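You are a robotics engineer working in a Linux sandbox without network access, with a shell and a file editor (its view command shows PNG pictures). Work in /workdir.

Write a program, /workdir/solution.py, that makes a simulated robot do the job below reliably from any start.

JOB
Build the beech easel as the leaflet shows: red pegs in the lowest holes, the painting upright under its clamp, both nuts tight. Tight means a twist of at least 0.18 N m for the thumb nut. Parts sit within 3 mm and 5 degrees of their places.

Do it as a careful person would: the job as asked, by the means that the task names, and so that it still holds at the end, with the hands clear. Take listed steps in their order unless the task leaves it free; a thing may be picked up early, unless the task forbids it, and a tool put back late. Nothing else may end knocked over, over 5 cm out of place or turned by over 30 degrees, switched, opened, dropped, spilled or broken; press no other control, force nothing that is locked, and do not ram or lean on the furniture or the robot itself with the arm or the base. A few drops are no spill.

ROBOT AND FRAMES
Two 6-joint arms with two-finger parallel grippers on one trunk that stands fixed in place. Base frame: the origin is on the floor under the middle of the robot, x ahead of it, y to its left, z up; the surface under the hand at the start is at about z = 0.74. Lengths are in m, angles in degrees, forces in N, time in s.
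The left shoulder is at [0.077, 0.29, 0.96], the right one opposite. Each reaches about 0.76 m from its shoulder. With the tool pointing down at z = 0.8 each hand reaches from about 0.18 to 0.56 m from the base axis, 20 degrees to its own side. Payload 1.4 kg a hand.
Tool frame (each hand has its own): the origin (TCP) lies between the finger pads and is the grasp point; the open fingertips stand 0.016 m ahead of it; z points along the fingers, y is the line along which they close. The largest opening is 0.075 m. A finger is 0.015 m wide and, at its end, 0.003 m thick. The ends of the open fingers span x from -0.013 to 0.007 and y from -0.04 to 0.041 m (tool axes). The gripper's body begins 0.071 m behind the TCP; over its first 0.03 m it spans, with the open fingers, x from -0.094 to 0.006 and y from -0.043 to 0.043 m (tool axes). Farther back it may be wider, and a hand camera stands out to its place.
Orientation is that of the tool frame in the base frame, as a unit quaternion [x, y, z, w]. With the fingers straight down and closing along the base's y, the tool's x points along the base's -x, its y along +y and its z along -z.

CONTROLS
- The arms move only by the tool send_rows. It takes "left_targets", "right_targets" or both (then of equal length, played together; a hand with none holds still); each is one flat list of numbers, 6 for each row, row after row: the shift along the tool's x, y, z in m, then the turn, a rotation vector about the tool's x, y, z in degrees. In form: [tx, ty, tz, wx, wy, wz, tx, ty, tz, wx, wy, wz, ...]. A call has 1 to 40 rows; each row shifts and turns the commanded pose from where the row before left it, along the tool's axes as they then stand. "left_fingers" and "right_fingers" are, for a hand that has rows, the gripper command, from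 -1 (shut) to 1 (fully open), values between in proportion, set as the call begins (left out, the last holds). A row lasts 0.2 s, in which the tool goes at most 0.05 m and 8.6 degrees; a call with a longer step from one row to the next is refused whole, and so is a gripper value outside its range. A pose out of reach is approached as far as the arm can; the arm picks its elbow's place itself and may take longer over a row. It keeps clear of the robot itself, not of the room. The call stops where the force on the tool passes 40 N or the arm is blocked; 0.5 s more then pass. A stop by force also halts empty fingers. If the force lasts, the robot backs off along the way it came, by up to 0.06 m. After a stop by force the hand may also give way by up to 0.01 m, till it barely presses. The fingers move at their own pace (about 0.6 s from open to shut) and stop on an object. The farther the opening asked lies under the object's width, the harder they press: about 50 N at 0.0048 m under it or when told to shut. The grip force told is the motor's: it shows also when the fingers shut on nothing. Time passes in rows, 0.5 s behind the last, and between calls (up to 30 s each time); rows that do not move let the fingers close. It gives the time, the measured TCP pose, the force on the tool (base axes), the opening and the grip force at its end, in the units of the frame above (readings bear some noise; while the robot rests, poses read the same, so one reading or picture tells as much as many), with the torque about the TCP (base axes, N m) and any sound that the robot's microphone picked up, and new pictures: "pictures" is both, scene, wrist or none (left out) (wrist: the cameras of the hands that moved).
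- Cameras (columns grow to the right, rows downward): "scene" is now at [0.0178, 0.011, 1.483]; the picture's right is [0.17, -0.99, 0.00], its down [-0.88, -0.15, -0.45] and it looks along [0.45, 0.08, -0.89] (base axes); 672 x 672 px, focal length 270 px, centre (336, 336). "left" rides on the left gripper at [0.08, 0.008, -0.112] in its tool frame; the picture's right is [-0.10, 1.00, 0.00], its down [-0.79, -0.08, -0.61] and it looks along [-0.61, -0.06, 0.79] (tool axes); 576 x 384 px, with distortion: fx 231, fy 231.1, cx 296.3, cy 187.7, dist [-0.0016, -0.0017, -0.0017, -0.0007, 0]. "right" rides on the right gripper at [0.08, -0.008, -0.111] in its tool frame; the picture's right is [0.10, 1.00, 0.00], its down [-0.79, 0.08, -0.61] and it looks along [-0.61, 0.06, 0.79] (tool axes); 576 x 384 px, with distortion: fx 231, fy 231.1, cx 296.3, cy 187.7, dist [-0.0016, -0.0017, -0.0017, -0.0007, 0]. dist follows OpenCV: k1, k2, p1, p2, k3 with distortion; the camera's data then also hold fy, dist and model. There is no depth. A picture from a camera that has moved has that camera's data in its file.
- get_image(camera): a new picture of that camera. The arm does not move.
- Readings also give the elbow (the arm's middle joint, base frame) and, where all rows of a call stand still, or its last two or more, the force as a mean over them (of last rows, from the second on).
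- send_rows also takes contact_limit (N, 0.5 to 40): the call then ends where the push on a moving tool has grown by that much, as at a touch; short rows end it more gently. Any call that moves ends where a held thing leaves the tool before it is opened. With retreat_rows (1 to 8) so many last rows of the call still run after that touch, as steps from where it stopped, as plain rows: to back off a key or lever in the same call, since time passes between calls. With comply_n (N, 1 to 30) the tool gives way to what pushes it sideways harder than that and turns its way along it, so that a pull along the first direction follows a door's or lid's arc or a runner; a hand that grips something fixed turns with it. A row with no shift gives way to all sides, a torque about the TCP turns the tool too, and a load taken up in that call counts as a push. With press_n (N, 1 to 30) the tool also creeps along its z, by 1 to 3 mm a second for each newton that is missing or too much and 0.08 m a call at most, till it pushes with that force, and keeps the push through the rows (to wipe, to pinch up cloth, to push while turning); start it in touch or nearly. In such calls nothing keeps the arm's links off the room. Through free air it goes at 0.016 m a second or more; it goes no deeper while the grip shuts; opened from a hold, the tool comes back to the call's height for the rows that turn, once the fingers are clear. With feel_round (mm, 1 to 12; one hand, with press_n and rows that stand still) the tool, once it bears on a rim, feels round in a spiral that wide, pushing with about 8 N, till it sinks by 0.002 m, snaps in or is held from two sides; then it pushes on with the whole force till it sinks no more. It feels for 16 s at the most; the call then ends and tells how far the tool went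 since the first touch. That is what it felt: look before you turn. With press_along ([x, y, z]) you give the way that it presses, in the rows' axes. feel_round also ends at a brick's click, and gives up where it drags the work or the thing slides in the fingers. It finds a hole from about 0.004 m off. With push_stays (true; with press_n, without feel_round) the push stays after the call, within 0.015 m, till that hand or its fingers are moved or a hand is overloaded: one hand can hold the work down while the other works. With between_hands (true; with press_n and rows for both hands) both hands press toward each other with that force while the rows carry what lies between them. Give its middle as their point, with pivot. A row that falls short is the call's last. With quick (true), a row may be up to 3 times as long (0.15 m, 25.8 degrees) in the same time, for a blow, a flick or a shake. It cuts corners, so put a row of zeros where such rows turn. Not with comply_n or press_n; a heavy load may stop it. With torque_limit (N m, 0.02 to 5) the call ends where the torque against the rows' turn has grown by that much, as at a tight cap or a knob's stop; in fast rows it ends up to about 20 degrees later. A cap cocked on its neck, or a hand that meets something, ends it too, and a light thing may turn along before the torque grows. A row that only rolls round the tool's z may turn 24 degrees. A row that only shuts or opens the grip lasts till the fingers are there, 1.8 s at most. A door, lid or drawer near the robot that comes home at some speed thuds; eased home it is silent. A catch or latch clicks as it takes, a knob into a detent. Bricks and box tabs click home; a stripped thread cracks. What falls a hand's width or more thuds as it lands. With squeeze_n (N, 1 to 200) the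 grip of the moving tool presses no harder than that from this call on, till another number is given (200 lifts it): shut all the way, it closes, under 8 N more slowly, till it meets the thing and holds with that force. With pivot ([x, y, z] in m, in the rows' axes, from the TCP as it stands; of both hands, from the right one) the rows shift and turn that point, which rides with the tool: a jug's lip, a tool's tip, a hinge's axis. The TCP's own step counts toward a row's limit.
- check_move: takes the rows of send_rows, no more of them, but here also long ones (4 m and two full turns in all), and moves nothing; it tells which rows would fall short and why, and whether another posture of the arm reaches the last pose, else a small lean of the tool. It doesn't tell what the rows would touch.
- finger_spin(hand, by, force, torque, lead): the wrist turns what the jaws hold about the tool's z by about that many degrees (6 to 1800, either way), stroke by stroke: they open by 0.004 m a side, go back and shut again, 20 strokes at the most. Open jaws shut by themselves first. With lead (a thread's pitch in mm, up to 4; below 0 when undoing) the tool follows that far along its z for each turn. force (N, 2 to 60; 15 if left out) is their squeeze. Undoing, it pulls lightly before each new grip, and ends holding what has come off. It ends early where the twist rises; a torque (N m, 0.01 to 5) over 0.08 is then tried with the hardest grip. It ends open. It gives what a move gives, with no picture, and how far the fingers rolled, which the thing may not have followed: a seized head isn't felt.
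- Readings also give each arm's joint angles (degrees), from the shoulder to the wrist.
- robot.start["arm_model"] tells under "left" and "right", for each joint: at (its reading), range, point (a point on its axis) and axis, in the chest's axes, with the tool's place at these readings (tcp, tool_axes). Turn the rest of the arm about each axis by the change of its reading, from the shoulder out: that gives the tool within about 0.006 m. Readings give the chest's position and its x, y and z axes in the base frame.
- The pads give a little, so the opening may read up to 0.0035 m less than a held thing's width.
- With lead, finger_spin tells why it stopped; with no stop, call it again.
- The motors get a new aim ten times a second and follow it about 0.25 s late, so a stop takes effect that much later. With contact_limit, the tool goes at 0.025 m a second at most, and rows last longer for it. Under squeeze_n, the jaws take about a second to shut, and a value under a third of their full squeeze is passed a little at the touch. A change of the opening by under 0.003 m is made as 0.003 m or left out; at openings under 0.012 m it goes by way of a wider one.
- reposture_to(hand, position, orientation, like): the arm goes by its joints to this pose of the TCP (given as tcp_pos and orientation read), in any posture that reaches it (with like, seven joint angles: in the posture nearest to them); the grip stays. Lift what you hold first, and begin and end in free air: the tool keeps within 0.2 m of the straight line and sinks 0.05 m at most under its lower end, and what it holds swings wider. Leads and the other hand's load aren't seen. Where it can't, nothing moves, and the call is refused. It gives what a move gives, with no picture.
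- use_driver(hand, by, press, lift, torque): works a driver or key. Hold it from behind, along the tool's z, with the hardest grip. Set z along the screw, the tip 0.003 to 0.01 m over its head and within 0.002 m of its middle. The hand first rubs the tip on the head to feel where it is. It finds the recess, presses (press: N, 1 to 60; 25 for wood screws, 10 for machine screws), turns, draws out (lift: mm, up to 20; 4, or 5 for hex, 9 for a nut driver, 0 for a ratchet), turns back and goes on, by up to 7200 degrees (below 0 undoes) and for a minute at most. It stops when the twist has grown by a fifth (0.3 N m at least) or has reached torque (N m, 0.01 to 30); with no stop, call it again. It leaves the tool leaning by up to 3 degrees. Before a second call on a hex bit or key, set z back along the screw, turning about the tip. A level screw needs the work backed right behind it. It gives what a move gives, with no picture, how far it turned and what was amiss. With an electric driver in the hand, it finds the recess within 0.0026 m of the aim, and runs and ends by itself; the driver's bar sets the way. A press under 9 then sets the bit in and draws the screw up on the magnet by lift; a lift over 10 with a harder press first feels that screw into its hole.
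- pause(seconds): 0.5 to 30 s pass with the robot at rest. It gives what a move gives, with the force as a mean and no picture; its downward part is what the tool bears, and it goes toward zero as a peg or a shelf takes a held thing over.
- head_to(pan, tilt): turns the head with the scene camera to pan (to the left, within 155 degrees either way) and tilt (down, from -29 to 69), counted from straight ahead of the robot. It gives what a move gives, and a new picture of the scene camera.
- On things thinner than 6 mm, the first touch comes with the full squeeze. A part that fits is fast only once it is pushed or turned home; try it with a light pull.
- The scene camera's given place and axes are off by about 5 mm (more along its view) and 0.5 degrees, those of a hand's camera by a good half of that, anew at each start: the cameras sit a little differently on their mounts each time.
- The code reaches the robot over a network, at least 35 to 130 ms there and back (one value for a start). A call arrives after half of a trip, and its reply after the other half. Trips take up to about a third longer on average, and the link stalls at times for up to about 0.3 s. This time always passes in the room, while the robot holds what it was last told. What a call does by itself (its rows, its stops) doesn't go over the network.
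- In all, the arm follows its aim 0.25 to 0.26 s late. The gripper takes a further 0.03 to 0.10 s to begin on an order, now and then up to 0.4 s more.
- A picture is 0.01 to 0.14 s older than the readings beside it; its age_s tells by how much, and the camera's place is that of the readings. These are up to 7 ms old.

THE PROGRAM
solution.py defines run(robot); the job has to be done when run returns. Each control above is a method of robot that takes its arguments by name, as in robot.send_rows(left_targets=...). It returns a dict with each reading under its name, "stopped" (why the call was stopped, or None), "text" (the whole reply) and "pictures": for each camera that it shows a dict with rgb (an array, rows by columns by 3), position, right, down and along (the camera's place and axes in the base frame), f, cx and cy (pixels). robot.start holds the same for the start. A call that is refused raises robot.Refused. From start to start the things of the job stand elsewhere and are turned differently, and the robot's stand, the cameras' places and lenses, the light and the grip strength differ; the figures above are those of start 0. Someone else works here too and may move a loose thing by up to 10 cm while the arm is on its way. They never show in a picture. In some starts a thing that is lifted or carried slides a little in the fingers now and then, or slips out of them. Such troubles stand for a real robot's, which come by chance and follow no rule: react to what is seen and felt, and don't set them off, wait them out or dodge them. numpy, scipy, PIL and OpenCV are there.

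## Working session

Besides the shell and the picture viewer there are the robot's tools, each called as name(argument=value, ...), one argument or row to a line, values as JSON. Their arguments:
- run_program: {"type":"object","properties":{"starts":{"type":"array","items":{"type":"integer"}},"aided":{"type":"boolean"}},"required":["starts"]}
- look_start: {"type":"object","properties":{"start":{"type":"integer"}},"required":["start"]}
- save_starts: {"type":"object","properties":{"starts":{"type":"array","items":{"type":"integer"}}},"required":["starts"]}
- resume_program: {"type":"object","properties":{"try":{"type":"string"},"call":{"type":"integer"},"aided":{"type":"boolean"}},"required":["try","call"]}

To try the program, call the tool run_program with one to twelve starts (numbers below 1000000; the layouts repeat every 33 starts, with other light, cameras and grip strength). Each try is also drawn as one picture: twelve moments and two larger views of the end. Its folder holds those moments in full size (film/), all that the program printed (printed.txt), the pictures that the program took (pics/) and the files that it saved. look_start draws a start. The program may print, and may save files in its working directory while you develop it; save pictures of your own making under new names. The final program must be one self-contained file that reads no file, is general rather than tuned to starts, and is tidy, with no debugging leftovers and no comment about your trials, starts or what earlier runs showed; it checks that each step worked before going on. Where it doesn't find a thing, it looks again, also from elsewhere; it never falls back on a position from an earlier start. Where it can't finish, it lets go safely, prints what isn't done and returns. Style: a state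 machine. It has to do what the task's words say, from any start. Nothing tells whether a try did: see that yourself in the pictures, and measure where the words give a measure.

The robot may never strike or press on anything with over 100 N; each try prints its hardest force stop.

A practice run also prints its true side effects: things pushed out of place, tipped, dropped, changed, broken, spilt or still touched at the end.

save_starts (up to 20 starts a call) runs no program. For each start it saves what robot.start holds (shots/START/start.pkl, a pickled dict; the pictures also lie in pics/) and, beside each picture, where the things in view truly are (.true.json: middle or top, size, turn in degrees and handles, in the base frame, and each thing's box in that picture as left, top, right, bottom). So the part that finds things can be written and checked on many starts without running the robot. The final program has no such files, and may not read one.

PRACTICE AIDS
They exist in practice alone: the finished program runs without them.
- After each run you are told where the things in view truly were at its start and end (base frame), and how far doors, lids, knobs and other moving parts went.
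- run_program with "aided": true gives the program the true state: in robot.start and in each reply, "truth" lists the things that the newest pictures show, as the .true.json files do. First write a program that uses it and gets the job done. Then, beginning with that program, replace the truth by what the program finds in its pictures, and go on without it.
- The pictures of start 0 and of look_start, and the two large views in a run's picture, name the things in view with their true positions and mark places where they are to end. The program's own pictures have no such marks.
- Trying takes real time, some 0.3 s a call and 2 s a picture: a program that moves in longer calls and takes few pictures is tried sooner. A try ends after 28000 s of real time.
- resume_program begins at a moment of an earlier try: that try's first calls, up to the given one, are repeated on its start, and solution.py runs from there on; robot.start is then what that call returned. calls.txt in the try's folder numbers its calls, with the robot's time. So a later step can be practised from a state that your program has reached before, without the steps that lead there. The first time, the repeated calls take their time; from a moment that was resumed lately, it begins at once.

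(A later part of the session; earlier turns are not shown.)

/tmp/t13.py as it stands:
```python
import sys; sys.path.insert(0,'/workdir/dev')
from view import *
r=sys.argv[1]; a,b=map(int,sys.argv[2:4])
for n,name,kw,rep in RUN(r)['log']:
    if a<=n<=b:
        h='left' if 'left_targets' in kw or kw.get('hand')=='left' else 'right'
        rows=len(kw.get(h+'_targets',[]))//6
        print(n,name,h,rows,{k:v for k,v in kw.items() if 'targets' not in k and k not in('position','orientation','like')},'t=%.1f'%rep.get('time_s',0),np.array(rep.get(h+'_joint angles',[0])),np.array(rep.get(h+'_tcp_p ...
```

```bash
cd /workdir/runs; grep -n -E "^#|Trouble|stopped" 048_start46/out.txt | sed -n '/1385s let_go/,$p' | cut -c1-170 | head -70; grep -B14 -A3 -m1 "arm stopped" 048_start46/out.txt | cut -c1-200
```

```text
563:#594 1385s let_go peg right seat 1
564:#594 1385s release peg right seat 1
565:Trouble: the right arm cannot reach there.
566:#596 1391s recover peg right seat 1
567:#601 1405s search 
569:#603 1414s choose 
570:#603 1414s approach ledge right seat 0
573:#605 1424s take ledge right seat 0
576:#609 1433s offer ledge right seat 0
578:#610 1441s look_on ledge right seat 0
580:#612 1453s align ledge right seat 0
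583:#615 1458s insert ledge right seat 0
589:#619 1464s align ledge right seat 0
592:#622 1468s insert ledge right seat 0
598:#629 1479s slide ledge right seat 0
603:#633 1486s slide ledge right seat 0
608:#637 1493s slide ledge right seat 0
613:#641 1500s slide ledge right seat 0
618:#643 1503s slide ledge right seat 0
623:#647 1511s slide ledge right seat 0
628:#651 1518s slide ledge right seat 0
633:#653 1522s slide ledge right seat 0
638:#655 1527s slide ledge right seat 0
639:#655 1527s seat ledge right seat 0
643:#657 1530s release ledge right seat 0
645:#660 1535s check ledge right seat 0
647:#661 1535s choose 
648:#662 1546s approach painting left seat None
651:#664 1556s take painting left seat None
654:#668 1564s lay painting left seat None
656:#670 1573s release painting left seat None
658:#673 1577s choose 
659:#674 1584s approach painting right seat 0
664:#677 1599s take painting right seat 0
667:#680 1606s offer painting right seat 0
669:#681 1615s look_on painting right seat 0
671:#683 1626s align painting right seat 0
674:#686 1632s insert painting right seat 0
683:#697 1651s withdraw painting right seat 0
684:#698 1657s offer painting right seat 0
685:#698 1657s align painting right seat 0
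688:#701 1659s insert painting right seat 0
697:#714 1681s withdraw painting right seat 0
698:#715 1686s offer painting right seat 0
699:#715 1686s look_on painting right seat 0
701:#717 1696s align painting right seat 0
704:#720 1701s insert painting right seat 0
713:#732 1728s withdraw painting right seat 0
714:#733 1734s offer painting right seat 0
715:#733 1734s align painting right seat 0
718:#736 1737s insert painting right seat 0
727:#749 1768s withdraw painting right seat 0
728:#750 1774s offer painting right seat 0
729:#750 1774s look_on painting right seat 0
731:#751 1778s align painting right seat 0
734:#754 1784s insert painting right seat 0
743:#767 1818s withdraw painting right seat 0
744:#768 1824s offer painting right seat 0
745:#768 1824s align painting right seat 0
748:#771 1828s insert painting right seat 0
757:#784 1863s withdraw painting right seat 0
758:Trouble: the painting does not go in.
759:#785 1870s recover painting right seat 0
760:#788 1882s put_down painting right seat 0
762:#789 1884s lay painting right seat None
765:Trouble: the right arm stopped: out of reach.
766:#791 1893s recover painting right seat None
767:#792 1894s put_down painting right seat None
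768:#792 1894s lay painting right seat None
770:#794 1900s release painting right seat None
#11 70s take ledge right seat None
  settle 2.6 2.5 2.5 2.5 2.6 [ 0.7 -0.5  2.4  0.   0.3 -0. ]
  look#18 ledg:0.65 
#18 82s lay ledge right seat None
  look#20 ledg:0.67 
#21 95s release ledge right seat None
  look#24 ledg:0.71 
#24 99s choose 
#24 99s approach cup right seat None
  look#25 cup:0.67 
  look#26 cup:0.47 
#26 107s take cup right seat None
  settle 5.1 2.0 0.5 [ 0.1  0.2  0.2  0.3  0.3 -0.1]
  #31 stopped in row 5 (right hand): the held thing left the tool; the commanded pose is now the measured one
Trouble: the right arm stopped: stopped in row 5 (right hand): the held thing left the tool; the commanded pose is now the measured one.
#31 117s recover cup right seat None
#33 119s search 
  look#35  
```

```bash
cd /workdir/runs; sed -n '770,$p' 048_start46/out.txt | cut -c1-190 | grep -v "^  look\|^  eye2" | head -70
```

```text
#794 1900s release painting right seat None
#797 1904s choose 
#797 1904s search painting right seat None
  find scene nut:LOST
  find right pain:LOST nut:LOST
  find left pain:LOST nut:LOST
  find left pain:LOST nut:LOST
  find left pain:LOST nut:LOST
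  find left pain:LOST nut:LOST
  find right pain:LOST nut:LOST
  find left pain:LOST nut:LOST
  find left pain:LOST nut:LOST
  find right pain:LOST nut:0.96@[0.42 0.01] up[0 0 1]
  find right pain:LOST
  find left pain:LOST
  find left pain:LOST
  find right pain:LOST
  find right pain:LOST
  find right pain:LOST
  find left pain:LOST
  find right pain:LOST
  find right pain:LOST
Trouble: the painting is not to be seen.
#828 2083s recover painting right seat None
#830 2085s search 
  find scene pain:LOST
  find left pain:LOST
  find right pain:LOST
  find left pain:LOST
  find left pain:LOST nut:LOST
  find left pain:LOST nut:LOST
  find right pain:LOST nut:0.96@[0.41 0.01] up[0 0 1]
  find right pain:LOST
  find left pain:LOST
  find left pain:LOST nut:LOST
  find right pain:LOST nut:0.96@[0.41 0.01] up[0 0 1]
  find right pain:LOST
  find left pain:LOST
  find left pain:LOST
  find right pain:LOST
  find right pain:LOST
  find right pain:LOST
  find left pain:LOST
  find right pain:LOST
  find right pain:LOST
Trouble: the painting is not to be seen.
WALL 3821 cpu 473 {'call': 1879, 'pic': 1126}
VERDICT 
```

```bash
cd /workdir/runs; grep -H "^Trouble" 048_*/out.txt | cut -c1-210 | sed 's/\/out.txt//'; grep -A12 "1863s withdraw" 048_start46/out.txt | cut -c1-170;  grep -A9 "1632s insert" 048_start46/out.txt | cut -c1-170; grep -B3 -A7 "1527s seat ledge" 048_start46/out.txt | cut -c1-170
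```

```text
048_start33:Trouble: the left arm stopped: stopped in row 5 (left hand): the held thing left the tool; the commanded pose is now the measured one.
048_start33:Trouble: the right arm stopped: stopped in row 8 (right hand): the held thing left the tool; the commanded pose is now the measured one.
048_start33:Trouble: the left arm stopped: stopped in row 8 (left hand): the arm was blocked (hand on something outside); the commanded pose is now the measured one.
048_start33:Trouble: the left arm stopped: stopped in row 7 (left hand): the arm was blocked (hand on something outside); the commanded pose is now the measured one.
048_start33:Trouble: the left arm stopped: stopped in row 7 (left hand): the arm was blocked (hand on something outside); the commanded pose is now the measured one.
048_start37:Trouble: the right arm stopped: stopped in row 5 (right hand): the held thing left the tool; the commanded pose is now the measured one.
048_start37:Trouble: no way to take the peg.
048_start37:Trouble: no way to take the peg.
048_start37:Trouble: no way to take the peg.
048_start37:Trouble: no way to take the peg.
048_start37:Trouble: no way to take the peg.
048_start37:Trouble: no way to take the peg.
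048_start38:Trouble: the dipper rail does not go in.
048_start45:Trouble: the head rail is not rightly between the fingers.
048_start45:Trouble: no way to take the head rail.
048_start45:Trouble: no way to take the head rail.
048_start45:Trouble: no way to take the head rail.
048_start45:Trouble: no way to take the head rail.
048_start45:Trouble: no way to take the head rail.
048_start45:Trouble: no way to take the head rail.
048_start46:Trouble: the right arm stopped: stopped in row 5 (right hand): the held thing left the tool; the commanded pose is now the measured one.
048_start46:Trouble: the right arm stopped: stopped in row 20 (right hand): the force on the tool passed its limit at 40 N (the readings are from after the stop); the commanded pose is now the measured 
048_start46:Trouble: the right arm cannot reach there.
048_start46:Trouble: the painting does not go in.
048_start46:Trouble: the right arm stopped: out of reach.
048_start46:Trouble: the painting is not to be seen.
048_start46:Trouble: the painting is not to be seen.
048_start47:Trouble: the right arm stopped: stopped in row 10 (right hand): the held thing left the tool; the commanded pose is now the measured one.
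048_start47:Trouble: the upright is not rightly between the fingers.
048_start47:Trouble: the upright is not rightly between the fingers.
048_start47:Trouble: the upright is not rightly between the fingers.
048_start47:Trouble: the upright is not rightly between the fingers.
048_start47:Trouble: the upright is not rightly between the fingers.
048_start47:Trouble: the upright is not rightly between the fingers.
048_start48:Trouble: the right arm stopped: stopped in row 5 (right hand): the held thing left the tool; the commanded pose is now the measured one.
048_start48:Trouble: the right arm cannot reach there.
048_start48:Trouble: the right arm cannot reach there.
048_start48:Trouble: the right arm cannot reach there.
048_start48:Trouble: the right arm cannot reach there.
048_start48:Trouble: the nut is not on its stud.
048_start48:Trouble: the right arm stopped: stopped in row 11 (right hand): the held thing left the tool; the commanded pose is now the measured one.
048_start50:Trouble: the right arm stopped: stopped in row 7 (right hand): the held thing left the tool; the commanded pose is now the measured one.
048_start50:Trouble: the right arm stopped: stopped in row 5 (right hand): the held thing left the tool; the commanded pose is now the measured one.
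048_start50:Trouble: the right arm stopped: stopped in row 10 (right hand): the held thing left the tool; the commanded pose is now the measured one.
048_start50:Trouble: the left arm stopped: stopped in row 5 (left hand): the held thing left the tool; the commanded pose is now the measured one.
048_start50:Trouble: the right arm stopped: stopped in row 12 (right hand): the held thing left the tool; the commanded pose is now the measured one.
048_start50:Trouble: the cup is not to be seen.
048_start50:Trouble: the cup is not to be seen.
048_start56:Trouble: the left arm stopped: stopped in row 5 (left hand): the held thing left the tool; the commanded pose is now the measured one.
048_start56:Trouble: the right arm stopped: stopped in row 8 (right hand): the held thing left the tool; the commanded pose is now the measured one.
#784 1863s withdraw painting right seat 0
Trouble: the painting does not go in.
#785 1870s recover painting right seat 0
#788 1882s put_down painting right seat 0
  look#789 ledg:0.00 err [-47.7  10.2 -21.1] sill [5. 5. 0.]
#789 1884s lay painting right seat None
  look#790 sill:0.00 foot:0.00 upri:0.00 ledg:0.00 pain:0.01 err [-28.  255.4   2.6] sill [ -47. -121.  -40.]
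  #791 right hand out of reach, approached as far as the arm can: row 8 (row 8: the arm would meet the robot's body; short by 0.003 m and 0.0 degrees)
Trouble: the right arm stopped: out of reach.
#791 1893s recover painting right seat None
#792 1894s put_down painting right seat None
#792 1894s lay painting right seat None
  look#793 sill:0.00 ledg:0.00 pain:0.11 err [-29.6 211.4 -17.7] sill [ -71. -153.  -18.]
#686 1632s insert painting right seat 0
   #689 r0 1.2 0 9.5 / 0 0 0  at 1.1 0.3 7.7 / 0 0.2 -0.8  F 1 -0 -1
  look#690 upri:0.14 pain:0.24 err [-16.4  -0.1   1.4] sill [-2.  8.  0.]
  eye2#691 ledg:0.21 pain:0.25 err [-16.3  -0.2   1.4] sill [-2.  8.  0.]
   #694 r0 1.2 0 9.5 / 0 0 0  at 1.4 0.1 8.9 / -0.2 0.1 -0.2  F 1 1 -0
   #695 r0 1.2 0 0 / 0 0 0  at 6 2.5 8.8 / 0.5 -0.9 -0.1  F 1 1 7
  look#696 upri:0.01 pain:0.28 err [-16.4  -1.4   0.5] sill [-2.  8.  0.]
  eye2#697 ledg:0.22 pain:0.35 err [-15.9  -1.2   0.4] sill [-2.  8.  0.]
   #697 r0 SEEN h=9.1  at 6 2.5 8.3 / 1.2 -0.8 0.3  F 1 1 6
#697 1651s withdraw painting right seat 0
  eye2#655  err [ 1.1  0.5 -0.2] sill [-1.  8.  0.]
   #655 r0 SEEN h=12.9  at -0.7 -0.5 12.5 / -0 0.4 0.1  F 0 1 -0
#655 1527s slide ledge right seat 0
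#655 1527s seat ledge right seat 0
  look#656 ledg:0.64 err [0.9 0.4 0.2] sill [-1.  8. -0.]
  eye2#657  err [0.9 0.5 0.2] sill [-1.  8. -0.]
   #657 r0 SEEN h=0.0  at -0.4 0.1 -0.1 / 0.7 -0.1 0.1  F -1 1 3
#657 1530s release ledge right seat 0
  look#660 ledg:0.65 err [1.4 0.4 5.7] sill [-1.  8. -0.]
#660 1535s check ledge right seat 0
  eye2#661  err [1.5 0.4 5.7] sill [-1.  8. -0.]
```

```bash
cd /workdir/runs; grep -B8 -A8 "passed its limit at 40" 048_start46/out.txt | cut -c1-170 | head -40;  sed -n '/1535s choose/,/1632s insert/p' 048_start46/out.txt | cut -c1-170; sed -n '/1657s offer/,/1863s withdraw/p' 048_start46/out.txt | grep -E "look|eye2" | cut -c1-120
```

```text
#350 750s take upright right seat 0
  settle 3.9 0.7 [-0.6  0.4  0.2  0.2  0.1 -0. ]
  look#354 upri:0.85 err [-2.1 -1.5  0.8] sill [-0.  3.  0.]
#354 757s offer upright right seat 0
  look#355 upri:0.81 err [-2.  -0.7  0.1] sill [-0.  3.  0.]
#355 765s look_on upright right seat 0
  eye2#357 upri:0.45 err [-1.3 -0.3  0.5] sill [-0.  4.  0.]
#357 778s align upright right seat 0
  #359 stopped in row 20 (right hand): the force on the tool passed its limit at 40 N (the readings are from after the stop); the commanded pose is now the measured one
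Trouble: the right arm stopped: stopped in row 20 (right hand): the force on the tool passed its limit at 40 N (the readings are from after the stop); the commanded pose 
#359 784s recover upright right seat 0
#362 795s put_down upright right seat 0
  look#363 dipp:0.11 upri:0.74 err [-0.   1.5  0. ] sill [1. 5. 0.]
#363 797s lay upright right seat None
  look#364 upri:0.87 err [-1.  -1.7 -0.6] sill [-1.  6.  0.]
#365 808s release upright right seat None
  look#368 upri:0.92 err [-1.1 -2.7 -0.1] sill [-0.  5.  0.]
#368 812s choose 
#661 1535s choose 
#662 1546s approach painting left seat None
  look#663 ledg:0.05 pain:0.81 err [-6.4  1.1  0.2] sill [-2.  8. -0.]
  look#664 upri:0.17 pain:0.83 err [-6.1  1.1  0.2] sill [-2.  8. -0.]
#664 1556s take painting left seat None
  settle 2.8 1.5 [ 0.1 -0.   1.5  0.1  0.   0. ]
  look#668 upri:0.16 ledg:0.00 pain:0.90 err [-5.7  2.5 -0. ] sill [-2.  8. -0.]
#668 1564s lay painting left seat None
  look#669 pain:0.69 err [-5.5 -3.   1.7] sill [-2.  8. -0.]
#670 1573s release painting left seat None
  look#673 pain:0.13 err [-7.5 -3.   0. ] sill [-2.  8. -0.]
#673 1577s choose 
#674 1584s approach painting right seat 0
  look#676 pain:0.08 err [-7.4 -3.   0. ] sill [-2.  8. -0.]
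  look#676  
  find right pain:0.96@[0.33 0.12] up[0 0 1]
  look#677 pain:0.44 err [ -9.2 -28.9  -0. ] sill [-2.  8. -0.]
#677 1599s take painting right seat 0
  settle 1.6 [-0.  -0.9  1.4  0.1 -0.  -0. ]
  look#680 pain:0.26 err [ -8.6 -30.1  -0.4] sill [-2.  8. -0.]
#680 1606s offer painting right seat 0
  look#681 pain:0.12 err [-24.2  -0.3  -2.6] sill [-2.  8. -0.]
#681 1615s look_on painting right seat 0
  eye2#683 ledg:0.16 pain:0.19 err [-24.4  -0.7  -2.5] sill [-2.  7. -0.]
#683 1626s align painting right seat 0
  look#685 pain:0.42 err [-24.5  -0.2  -2.6] sill [-2.  7.  0.]
  eye2#686 ledg:0.21 pain:0.21 err [-16.4  -0.3   0.7] sill [-2.  8.  0.]
#686 1632s insert painting right seat 0
  look#700 pain:0.18 err [-16.1  -0.9   0.7] sill [-2.  8.  0.]
  eye2#701 ledg:0.19 pain:0.16 err [-16.   -0.9   0.8] sill [-2.  8.  0.]
  look#706 pain:0.15 err [-15.6  -0.7   1.1] sill [-2.  8.  0.]
  eye2#707 ledg:0.18 pain:0.52 err [-10.5   2.4   0.7] sill [-2.  8.  0.]
  look#713 pain:0.12 err [-12.4   2.2   0. ] sill [-2.  8.  0.]
  eye2#714 ledg:0.18 pain:0.24 err [-19.6   2.   -4.5] sill [-2.  8.  0.]
#715 1686s look_on painting right seat 0
  eye2#717 foot:0.07 dipp:0.26 ledg:0.20 pain:0.74 err [-19.1   1.3  -6.6] sill [-2.  8.  0.]
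  look#719 pain:0.13 err [-19.4   2.9  -8.9] sill [-0.  7.  0.]
  eye2#720 foot:0.18 upri:0.07 ledg:0.23 pain:0.62 err [-21.9   3.7 -12.6] sill [-2.  7.  0.]
  look#725 upri:0.35 pain:0.26 cup:0.39 err [-22.9   0.5 -15.1] sill [5. 5. 0.]
  eye2#726 foot:0.25 upri:0.06 ledg:0.34 pain:0.56 err [-21.3   0.5 -18. ] sill [-2.  7.  0.]
  look#731  err [-26.9   1.7 -20. ] sill [6. 7. 0.]
  eye2#732 dipp:0.21 ledg:0.20 pain:0.57 err [-26.6   3.9 -23.5] sill [-2.  8.  0.]
  look#735 upri:0.40 pain:0.35 err [-31.4  -0.2 -26.2] sill [6. 6. 0.]
  eye2#736 foot:0.26 dipp:0.40 upri:0.10 ledg:0.17 pain:0.10 err [-24.7  -0.2 -26.1] sill [-2.  7.  0.]
  look#741 pain:0.09 cup:0.36 err [-32.2   0.6 -26.1] sill [8. 4. 0.]
  eye2#742 dipp:0.13 pain:0.06 err [-20.1   0.1 -25.3] sill [-3.  6.  0.]
  look#748 upri:0.04 pain:0.07 err [-26.9   0.9 -24.8] sill [3. 6. 0.]
  eye2#749 pain:0.28 err [-19.2   0.2 -25.1] sill [-3.  6. -0.]
#750 1774s look_on painting right seat 0
  eye2#751 pain:0.41 nut:0.32 err [-23.    4.7 -24.6] sill [-3.  4. -0.]
  look#753 upri:0.07 pain:0.48 nut:0.20 err [-32.1   2.4 -24.4] sill [1. 4. 0.]
  eye2#754 pain:0.07 nut:0.04 err [-36.2   3.1 -24.4] sill [5. 3. 0.]
  look#759  err [-34.6   3.3 -22.6] sill [6. 3. 0.]
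  eye2#760 pain:0.05 nut:0.04 err [-44.7   3.2 -14. ] sill [5. 4. 0.]
  look#766  err [-48.3   3.9 -19. ] sill [8. 6. 0.]
  eye2#767 dipp:0.21 upri:0.02 ledg:0.16 pain:0.08 nut:0.03 err [-45.2   4.1 -18.9] sill [5. 4. 0.]
  look#770  err [-48.3   4.8 -17.2] sill [6. 5. 0.]
  eye2#771 dipp:0.20 upri:0.02 ledg:0.26 pain:0.10 err [-47.9   4.6 -17.4] sill [6. 5. 0.]
  look#776  err [-47.    5.7 -17.2] sill [6. 5. 0.]
  eye2#777 dipp:0.13 upri:0.04 ledg:0.21 pain:0.08 err [-46.9   5.8 -17.4] sill [6. 5. 0.]
  look#783 ledg:0.26 err [-49.6   5.4 -19.4] sill [9. 6. 0.]
  eye2#784 dipp:0.10 upri:0.02 ledg:0.14 pain:0.05 err [-47.5   6.4 -19.3] sill [6. 5. 0.]
```

```bash
cd /workdir/dev; python3 /tmp/t13.py 048_start46 354 360 | cut -c1-250; python3 view.py 048_start46 673 676 677 680
```

```text
354 send_rows right 5 {'pictures': 'wrist'} t=757.3 [40.2 57.2  0.  65.7 71.5 87.4  8.3] [ 0.34  -0.046  0.799] [-1.2  0.7 -1.4] None
355 send_rows right 32 {'pictures': 'wrist'} t=765.3 [  1.7   4.5   0.  143.5 -21.7  44.  -15.4] [ 0.412 -0.178  0.896] [ 0.7 -1.  -0.9] None
356 send_rows left 40 {'pictures': 'none'} t=777.0 [ 38.4  42.8   0.  132.5 -65.   56.8  68.8] [ 0.337 -0.079  0.834] [ 0.8 -0.5  2.6] None
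357 send_rows left 2 {'pictures': 'wrist'} t=777.9 [ 38.2  42.6   0.  132.5 -64.9  56.8  68.7] [ 0.338 -0.079  0.834] [-0.1  0.7 -0.6] None
358 reposture_to right 0 {'hand': 'right'} t=779.4 [  1.7   4.5   0.  143.5 -21.7  44.  -15.4] [ 0.412 -0.178  0.896] [1.  0.1 0. ] None
359 send_rows right 21 {'pictures': 'wrist'} t=783.9 [ -5.4  40.3   0.  152.7 -88.8  38.6  19.9] [ 0.416 -0.193  0.828] [1.4 1.1 7.7] stopped in row 20 (right hand): the force on the tool passed its limit at 40 N (the readings are from after the stop
360 send_rows left 40 {'pictures': 'none'} t=792.9 [-66.1   2.4   0.   95.5  77.1  95.1   1.5] [0.152 0.542 1.007] [2.1 2.  1.8] None
```

View /tmp/a.png

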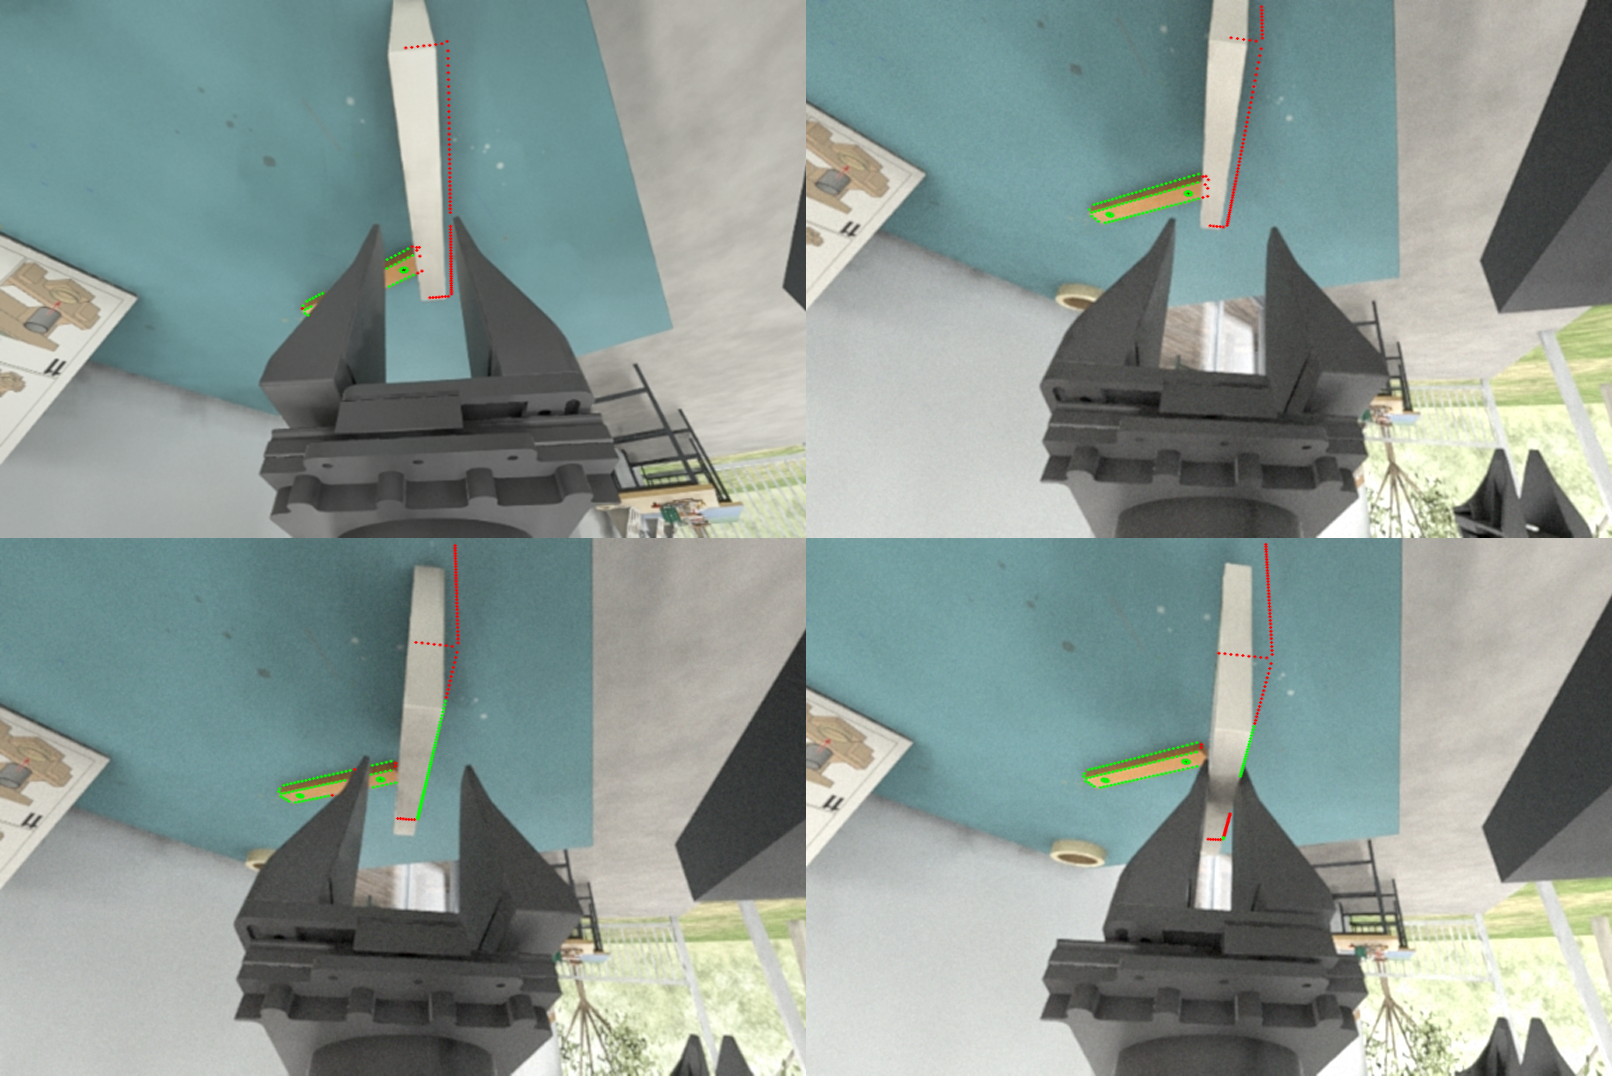

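```bash
cd /workdir/dev; grep -n "painting" parts.py shapes.py eye.py belief.py finder.py; sed -n '/def make_kinds/,/posts = /p' parts.py | head -70; cat shapes.py | sed -n 1,139p
```

```text
parts.py:72:    painting = Shape('canvas').block([(-70, 70, -8, 8, 0, 100)])
parts.py:74:        painting.solid(corners((-69.8, 69.8, -8.05, -7.9, low, high)), band)
parts.py:106:        Kind('painting', painting, [(-70, 70, -8, 8, 0, 100)], [(-70, 70, -8, 8, 83, 100)],
def make_kinds():
    half_turn, any_turn = rz(np.array([0, 180])), rz(np.arange(0, 360, 15))
    sill = Shape('beech').block([(-100, 100, -14, 14, 0, 28)], pair(12.6, -14, 14, 13.9, 28))
    foot = Shape('beech').block([(-12, 12, -83, 83, 0, 28)], [
        (-12, 12, -69.85, -52.65, 15.8, 28), (-12, 12, 38.7, 67.9, 0, 14.3), (-6.3, 6.3, 7.55, 26.45, 5, 28)])
    rail = Shape('beech').block([(-85, 85, -8, 8, 0, 28), (-26, 26, -54, -8, 0, 11.8)], pair(12.6, -8, 8, 0, 12.3))
    rail.rod((0, -31, 11.8), (0, -31, 20), 20, 'brass').disc((0, -31, 20), UP, 17.7, 'unknown')
    upright = Shape('beech').block([(-6, 6, -9, 9, -21, 0)])
    upright.hull(rectangle(9, 12, 0) + rectangle(9, 12, 196.2) + rectangle(5, 7.7, 200.3))
    upright.rod((0, 0, 200), (0, 0, 222), 2.8, 'steel', rims=(1,))
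    for z, s in itertools.product((22, 44, 66), (-1, 1)):
        upright.disc((0, 12 * s, z), (0, s, 0), 4.1)
    peg = Shape('red').hull([(8.66 * math.cos(t), y, 8.66 * math.sin(t))
                             for t in (np.arange(8) + 0.5) * math.pi / 4 for y in (-16, 0)])
    peg.rod((0, 0, 0), (0, 22, 0), 3.7, rims=(1,))
    ledge_bulk = [(-90, 90, -38, 18, 0, 16), (-90, 90, -38, -32.3, 16, 23)]
    ledge = Shape('beech').block(ledge_bulk, pair(9.8, -12.6, 12.6, 0, 16))
    painting = Shape('canvas').block([(-70, 70, -8, 8, 0, 100)])
    for band, low, high in (('meadow', 0.2, 26), ('trees', 26, 68), ('sky', 68, 99.8)):
        painting.solid(corners((-69.8, 69.8, -8.05, -7.9, low, high)), band)
    clamp = Shape('walnut').block([(-74, 74, -38, 18, 6.3, 22), (-74, 74, -38, -32.5, 0, 6.3),
                                   (-30, 30, 0, 18, 0, 6.3)], pair(9.8, -12.6, 12.6, 6.3, 22))
    head = Shape('beech').block([(-80, 80, -12, 12, 0, 12)])
    for x in (-SPAN, SPAN):
        head.disc((x, 0, 12), UP, 3.55).disc((x, 0, 0), -UP, 3.55)
    nut = Shape('black').rod((0, 0, 6.4), (0, 0, 19), 13.7).rod((0, 0, 0), (0, 0, 6.4), 7.1, rims=(0,))
    cup = Shape('steel').rod((0, 0, 0), (0, 0, 33.9), 16, 'mirror', rims=()).disc((0, 0, 33.9), UP, 15.6, 'steel')

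    posts = [(-SPAN, 0, 0), (SPAN, 0, 0)]

# ---------------------------------------------------------------- shapes
# Surfaces: how red against blue they are (log ratio) and how bright (log), or None where that varies.

SURFACES = {'unknown': (None, None), 'table': (-0.45, -0.2), 'beech': (0.95, 0.1), 'walnut': (0.65, -0.5),
            'red': (1.3, -0.5), 'black': (0.0, -1.2), 'hole': (0.95, -1.1), 'brass': (1.1, None),
            'steel': (0.0, None), 'mirror': (None, None), 'canvas': (0.1, 0.45), 'meadow': (None, None),
            'trees': (None, None), 'sky': (None, None)}
SURFACE_ID = {name: i for i, name in enumerate(SURFACES)}
WARMTH, BRIGHTNESS = np.array([[np.nan if v is None else v for v in s] for s in SURFACES.values()]).T


class Shape:
    """A rigid thing, given in mm: convex solids to cast rays at, and the edges that a picture shows."""

    def __init__(self, surface):
        self.surface = surface
        self.solids, self.lines, self.circles, self.rods, self.corners = [], [], [], [], []

    def solid(self, points, surface=None):
        points = np.array(points, float) * MM
        hull = ConvexHull(points)
        planes = np.array(list({tuple(np.round(e, 5) + 0.0): e for e in hull.equations}.values()))
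        self.solids.append((planes, SURFACE_ID[surface or self.surface]))
        self.corners.append(points[hull.vertices])
        return points, hull

    def hull(self, points, surface=None):
        points, hull = self.solid(points, surface)
        pairs = {tuple(sorted(set(face) & set(hull.simplices[j])))
                 for i, face in enumerate(hull.simplices) for j in hull.neighbors[i]
                 if hull.equations[i, :3] @ hull.equations[j, :3] < 0.995}
        self.lines += [(points[a], points[b]) for a, b in sorted(pairs)]
        return self

    def block(self, boxes, cuts=(), surface=None):
        """The union of boxes less the cuts, each as (x0, x1, y0, y1, z0, z1)."""
        every = np.array(list(boxes) + list(cuts), float).reshape(-1, 3, 2)
        grid = [np.unique(every[:, k]) for k in range(3)]
        full = np.zeros([len(g) + 1 for g in grid], bool)
        for i, box in enumerate(every):
            full[tuple(slice(*(np.searchsorted(grid[k], box[k]) + 1)) for k in range(3))] = i < len(boxes)
        for k in range(3):
            cells = np.moveaxis(full, k, 0).astype(int)
            around = cells[:, 1:, 1:] + cells[:, 1:, :-1] + cells[:, :-1, 1:] + cells[:, :-1, :-1]
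            change = np.diff(around % 2, axis=0)
            u, v = [g for n, g in enumerate(grid) if n != k]
            for i, j in zip(*np.nonzero(change.any(0))):
                for ends in np.nonzero(change[:, i, j])[0].reshape(-1, 2):
                    self.lines.append(tuple(np.insert([u[i], v[j]], k, grid[k][e]) * MM for e in ends))
        while full.any():
            lo = np.argwhere(full)[0]
            hi = lo + 1
            for k in (2, 1, 0):
                while full[tuple(slice(a, b + (n == k)) for n, (a, b) in enumerate(zip(lo, hi)))].all():
                    hi[k] += 1
            full[tuple(slice(a, b) for a, b in zip(lo, hi))] = False
            self.solid(list(itertools.product(*[(g[a - 1], g[b - 1]) for g, a, b in zip(grid, lo, hi)])), surface)
        return self

    def rod(self, a, b, radius, surface=None, rims=(0, 1)):
        a, b = np.array(a, float), np.array(b, float)
        axis = unit(b - a)
        u = np.roll(np.abs(axis), 1)
        v = np.cross(axis, u)
        ring = [radius * (u * math.cos(t) + v * math.sin(t)) for t in np.arange(20) * math.pi / 10]
        self.solid([end + r for end in (a, b) for r in ring], surface)
        self.circles += [((a, b)[k] * MM, u * radius * MM, v * radius * MM) for k in rims]
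        if rims and np.linalg.norm(b - a) > 1:
            self.rods.append((a * MM, b * MM, radius * MM))
        return self

    def disc(self, centre, normal, radius, surface='hole'):
        return self.rod(centre, np.add(centre, np.multiply(normal, 0.05)), radius, surface, rims=(1,))

    def edge(self, points):
        self.lines += list(zip(np.array(points[:-1]) * MM, np.array(points[1:]) * MM))
        return self

    def done(self):
        corners = np.vstack(self.corners)
        self.lo, self.hi = corners.min(0), corners.max(0)
        self.middle, self.radius = (self.lo + self.hi) / 2, np.linalg.norm(self.hi - self.lo) / 2
        self.planes = np.vstack([p for p, _ in self.solids])
        self.first_plane = np.cumsum([0] + [len(p) for p, _ in self.solids[:-1]])
        self.solid_surface = np.array([s for _, s in self.solids])
        return self

    def glancing(self, eye, a, b):
        """Whether an edge borders on a pale face seen edge-on, so that it cannot be told from the edge behind it."""
        return self.surface == 'canvas' and a[1] == b[1] and abs(unit(eye - (a + b) / 2)[1]) < 0.06

    def outline(self, eye, spacing):
        """Points along the edges and along the rods' sides as seen from eye, with tangent and edge number."""
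        lines = [(a, b) for a, b in self.lines if not self.glancing(eye, a, b)]
        for a, b, radius in self.rods:
            axis = unit(b - a)
            toward = eye - a - axis * ((eye - a) @ axis)
            cos = radius / (np.linalg.norm(toward) + 1e-9)
            if cos < 0.9:
                for s in (-1, 1):
                    r = radius * (unit(toward) * cos + s * np.cross(axis, unit(toward)) * math.sqrt(1 - cos * cos))
                    lines.append((a + r, b + r))
        points, tangents, edges = [], [], []
        for k, (a, b) in enumerate(lines):
            n = max(1, int(np.linalg.norm(b - a) / spacing))
            points.append(a + (b - a) * ((np.arange(n) + 1.0) / (n + 1))[:, None])
            tangents.append(np.tile(unit(b - a), (n, 1)))
            edges.append(np.full(n, k))
        for k, (centre, u, v) in enumerate(self.circles):
            n = max(8, int(9 * np.linalg.norm(u) / spacing))
            t = (np.arange(n) * 2 * math.pi / n)[:, None]
            points.append(centre + u * np.cos(t) + v * np.sin(t))
            tangents.append(unit(v * np.cos(t) - u * np.sin(t)))
            edges.append(len(lines) + 4 * k + np.arange(n) * 4 // n)
        return np.vstack(points), np.vstack(tangents), np.concatenate(edges)

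    def cast(self, eye, rays):
        """Where unit rays from eye first meet the shape: distance, normal, surface."""
        slope = rays @ self.planes[:, :3].T
        height = self.planes[:, :3] @ eye + self.planes[:, 3]
        t = -height / np.where(np.abs(slope) < 1e-9, 1e-9, slope)
        entering = np.where(slope < -1e-9, t, -np.inf)
        enter = np.maximum.reduceat(entering, self.first_plane, axis=1)
        leave = np.minimum.reduceat(np.where(slope < -1e-9, np.inf, t), self.first_plane, axis=1)
        enter[(enter > leave) | (enter < 0)] = np.inf
        nearest = enter.argmin(1)
        distance = enter[np.arange(len(rays)), nearest]
        plane = (entering == distance[:, None]).argmax(1)
        return distance, self.planes[plane, :3], self.solid_surface[nearest]


def rectangle(x, y, z):
    return [(i * x, j * y, z) for i in (-1, 1) for j in (-1, 1)]


def corners(box):
    return list(itertools.product(box[0:2], box[2:4], box[4:6]))
```

```bash
cd /workdir/dev; sed -n 95,193p belief.py; sed -n 60,150p eye.py
```

```text
    def jacobian(self):
        J = np.zeros((6, len(self.belief.mean)))
        J[:, self.steady] = J[:, self.changing] = joint_twists(self.hand, self.angles())
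        return J


class Fit:
    """Moves the state so that the edges of some things fall on the edges in a picture.

    The scenery is a function that gives all things as (shape, pose, frame); the chosen frames are fitted.
    """

    def __init__(self, picture, camera, scenery, chosen):
        self.picture, self.camera, self.scenery, self.chosen = picture, camera, scenery, chosen
        self.belief = belief = camera.belief
        prior, root = belief.mean, belief.root()
        self.step, self.information, doubt = np.zeros(len(prior)), np.eye(len(prior)), None
        for _ in range(6):
            edges, rows = self.edges(7.0 if doubt is None or doubt > 3 else 4.0)
            if len(rows) < 5:
                break
            rows = rows @ root
            now = float(np.percentile(norm(rows), 85))
            doubt = now if doubt is None else min(now, doubt)
            moved = self.improve(edges, rows, doubt, doubt / now)
            belief.mean = prior + root @ self.step
            if doubt < 1.0 and moved < 0.6:
                break
            doubt = max(doubt / 3, min(moved / 4, doubt * 0.9))
        self.mean, self.covariance = belief.mean, root @ np.linalg.solve(self.information, root.T)
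        self.seen, self.support = self.judge()
        belief.mean = prior

    def edges(self, spacing):
        things = self.scenery()
        wanted = [k for k, thing in enumerate(things) if thing[2] in self.chosen]
        edges = Edges(self.picture, self.camera.pose(), [thing[:2] for thing in things], wanted, spacing)
        self.owners = [thing[2] for thing in things]
        rows, own = np.zeros((len(edges.point), len(self.belief.mean))), self.camera.jacobian()
        for k in np.unique(edges.thing):
            its = edges.thing == k
            gain = edges.gain[its]
            rows[its] = np.c_[gain, np.cross(edges.point[its], gain)] @ (things[k][2].jacobian() - own)
        return edges, rows

    def improve(self, edges, rows, doubt, share):
        """One round: a sampled search where the doubt (pixels) is large, then weighted least squares."""
        reach, width = int(np.clip(3 * doubt + 3, 4, 48)), float(np.clip(doubt / 3, 0.9, 5.0))
        edges.search(reach)
        change = self.sample(edges, rows, reach, width, share) if doubt > 1.5 else np.zeros(len(self.step))
        _, edge, count = np.unique(edges.edge, return_inverse=True, return_counts=True)
        bias = 0.15 ** 2 + (0.12 * MM * norm(edges.gain)) ** 2
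        for width in (width * 1.3, width, width, width):
            found, sure = edges.match(rows @ change, width)
            weight = sure / ((0.45 * width) ** 2 + count[edge] * (bias + (0.25 * (width - 0.9)) ** 2))
            self.information = np.eye(len(change)) + (rows.T * weight) @ rows
            change = np.linalg.solve(self.information, (rows.T * weight) @ found - self.step)
        self.step = self.step + change
        return float(np.percentile(np.abs(rows @ change), 90))

    def sample(self, edges, rows, reach, width, share):
        values, vectors = np.linalg.eigh(rows.T @ rows / len(rows))
        modes = vectors[:, -int(np.clip((np.sqrt(np.abs(values)) * share > 0.25 * width).sum(), 1, 6)):]
        moves = (rows @ modes)[::len(rows) // 500 + 1].astype(np.float32)
        grid = np.arange(-2 * reach, 2 * reach + 1) / 2
        like = (edges.score[..., None] * np.exp(-0.5 * ((edges.place[..., None] - grid) / width) ** 2)).max(1)
        like = like[::len(rows) // 500 + 1]
        random = np.random.default_rng(0)
        mean, covariance = np.zeros(modes.shape[1]), np.eye(modes.shape[1]) * share ** 2 * 1.3
        for _ in range(4):
            tried = np.vstack([mean, random.multivariate_normal(mean, covariance, 700)]).astype(np.float32)
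            index = np.clip(np.rint(2 * tried @ moves.T).astype(int) + 2 * reach, 0, 4 * reach)
            score = like[np.arange(len(like)), index].mean(1) - 0.004 * ((tried + self.step @ modes) ** 2).sum(1)
            best = tried[np.argsort(-score)[:20]]
            mean, covariance = best[0], np.atleast_2d(np.cov(best.T)) * 1.2 + 1e-9 * np.eye(len(mean))
        return modes @ mean

    def judge(self):
        """For each chosen frame: how many edge points should show, and what share of them does."""
        edges, _ = self.edges(4.0)
        sure = edges.search(3).match(np.zeros(len(edges.point)), 1.0)[1]
        seen, support = {}, {}
        for frame in self.chosen:
            its = np.isin(edges.thing, [k for k, owner in enumerate(self.owners) if owner is frame])
            seen[frame] = float(edges.plain[its].sum())
            support[frame] = float(sure[its] @ edges.plain[its] / (seen[frame] + 1e-9))
        self.final = edges
        return seen, support

    def total(self):
        return sum(self.support[frame] * self.seen[frame] for frame in self.chosen)

    def surprise(self):
        return float(self.step @ self.step)

    def accept(self):
        self.belief.mean, self.belief.covariance = self.mean, self.covariance

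            hit = near[first]
            distance[hit], normal[hit], surface[hit], owner[hit] = d[first], nrm[first] @ T[:3, :3].T, s[first], k
    return distance, normal, surface, owner


class Edges:
    """The edge points of some things that a picture should show, and the steps in colour found across each."""

    def __init__(self, picture, camera, things, wanted, spacing=4.0):
        self.picture, self.camera = picture, camera
        eye, f = camera[:3, 3], picture.f[0]
        rows = [np.zeros((0, 11))]
        for k in wanted:
            shape, T = things[k]
            if not shape.lines and not shape.circles:
                continue
            local_eye = apply(inv(T), eye)
            away = max(np.linalg.norm(local_eye - np.clip(local_eye, shape.lo, shape.hi)), 0.06)
            p, t, e = shape.outline(local_eye, spacing * away / f)
            rows.append(np.c_[apply(T, p), t @ T[:3, :3].T, p, e + 1000 * k, np.full(len(p), k)])
        rows = np.vstack(rows)
        seen = apply(inv(camera), rows[:, :3])
        rows = rows[(seen[:, 2] > 0.02) & picture.inside(picture.project(seen), 4)]
        ray = rows[:, :3] - eye
        away = np.linalg.norm(ray, axis=1)
        across = np.cross(ray, rows[:, 3:6]) / away[:, None]
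        broad = np.linalg.norm(across, axis=1)
        across = unit(across)
        depth = ray @ camera[:3, 2]
        aside = across * (1.5 * depth / f)[:, None]
        met = cast(things, eye, unit(np.vstack([ray, ray - aside, ray + aside])))
        distance, normal, surface, owner = [m.reshape(3, len(rows), *m.shape[1:]) for m in met]
        front = (owner[1:] != rows[:, 10]) & (distance[1:] < away - 0.004)
        warmth, light = WARMTH[surface[1:]], BRIGHTNESS[surface[1:]] + 0.5 * (normal[1:, :, 2] - 1)
        alike = (surface[1] == surface[2]) & ((normal[1] * normal[2]).sum(1) > 0.93)
        keep = ((distance[0] > away - 0.0006) & (broad > 0.25) & ~front.any(0) & ~alike
                & (owner[1:] == rows[:, 10]).any(0))
        rows, self.warmth, self.light = rows[keep], warmth[:, keep], light[:, keep]
        self.point, self.local = rows[:, :3], rows[:, 6:9]
        with np.errstate(invalid='ignore'):
            bold = (np.abs(np.diff(self.warmth, axis=0)) > 0.7) | (np.abs(np.diff(self.light, axis=0)) > 0.7)
        self.plain = np.where(bold[0], 1.0, 0.35)
        self.edge, self.thing = rows[:, 9].astype(int), rows[:, 10].astype(int)
        self.pixel = self.pixels(self.point)
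        along = unit(self.pixels(self.point + 1e-4 * rows[:, 3:6]) - self.pixel)
        self.normal = along[:, ::-1] * [1, -1]
        self.gain = np.stack([((self.pixels(self.point + 1e-5 * e) - self.pixel) * self.normal).sum(1) / 1e-5
                              for e in np.eye(3)], 1)
        side = np.sign((self.gain * across[keep]).sum(1))[:, None]
        self.normal, self.gain = self.normal * side, self.gain * side

    def pixels(self, points):
        return self.picture.project(apply(inv(self.camera), points))

    def search(self, reach):
        """Scores the colour steps within reach pixels of each point against the step expected there."""
        t = np.arange(-2 * int(reach) - 6, 2 * int(reach) + 7) / 2.0
        line = self.pixel[:, None] + t[:, None] * self.normal[:, None]
        along = (self.normal[:, ::-1] * [1, -1])[:, None]
        rgb = sum(self.picture.sample(line + s * along) for s in (-1.2, 0.0, 1.2)) / 3
        slope = (rgb[:, 6:-4] - rgb[:, 4:-6]) + 0.7 * (rgb[:, 7:-3] - rgb[:, 3:-7])
        slope = np.linalg.norm(slope + 0.7 * slope.mean(-1, keepdims=True), axis=-1)
        a, b, c = slope[:, :-2], slope[:, 1:-1], slope[:, 2:]
        peak = (b > a) & (b >= c) & self.picture.inside(line[:, 6:-6], 2)
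        place = t[6:-6] + 0.25 * (a - c) / np.minimum(a - 2 * b + c, -1e-6)
        before = self.picture.tones((rgb[:, 1:-11] + rgb[:, 2:-10] + rgb[:, 3:-9]) / 3)
        after = self.picture.tones((rgb[:, 9:-3] + rgb[:, 10:-2] + rgb[:, 11:-1]) / 3)
        warmer, brighter = after[0] - before[0], after[1] - before[1]
        want_warmer, want_brighter = [(v[1] - v[0])[:, None] for v in (self.warmth, self.light)]
        with np.errstate(invalid='ignore', divide='ignore'):
            by_colour = np.clip(warmer / want_warmer * 2.2 - 0.2, 0, 1)
            by_light = np.where(np.abs(want_brighter) > 0.22, np.clip(brighter * np.sign(want_brighter) / 0.2 - 0.2, 0, 1),
                                0.6 * np.clip(np.hypot(brighter, 0.5 * warmer) / 0.2 - 0.3, 0, 1))
            by_either = np.fmax(by_light, by_colour * np.isnan(want_brighter) * (np.abs(want_warmer) > 0.4))
            score = np.where(np.abs(want_warmer) > 0.7, by_colour, by_either)
            for tone, want in zip((before[0], after[0]), self.warmth):
                score = score * np.nan_to_num(np.clip((0.95 - np.abs(tone - want[:, None])) / 0.35, 0, 1), nan=1.0)
        strongest = maximum_filter1d(b, 9, axis=1)
        score = np.where(peak, score * np.clip(2.5 * b / (strongest + 1e-6) - 1.25, 0, 1), 0.0)
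        best = np.argsort(-score, axis=1)[:, :min(8, 2 + int(reach) // 3)]
        self.score, self.place = np.take_along_axis(score, best, 1), np.take_along_axis(place, best, 1)
        self.place = np.where(self.score > 0, self.place, 0.0)
        return self

    def match(self, moved, width):
        """For points moved by so many pixels: where their edges lie, and how sure that is (0 to 1)."""
        like = self.score * np.exp(-0.5 * ((self.place - moved[:, None]) / width) ** 2)
        sharp = like ** 3
        sure = like.max(1)
        return (sharp * self.place).sum(1) / (sharp.sum(1) + 1e-30), sure
```

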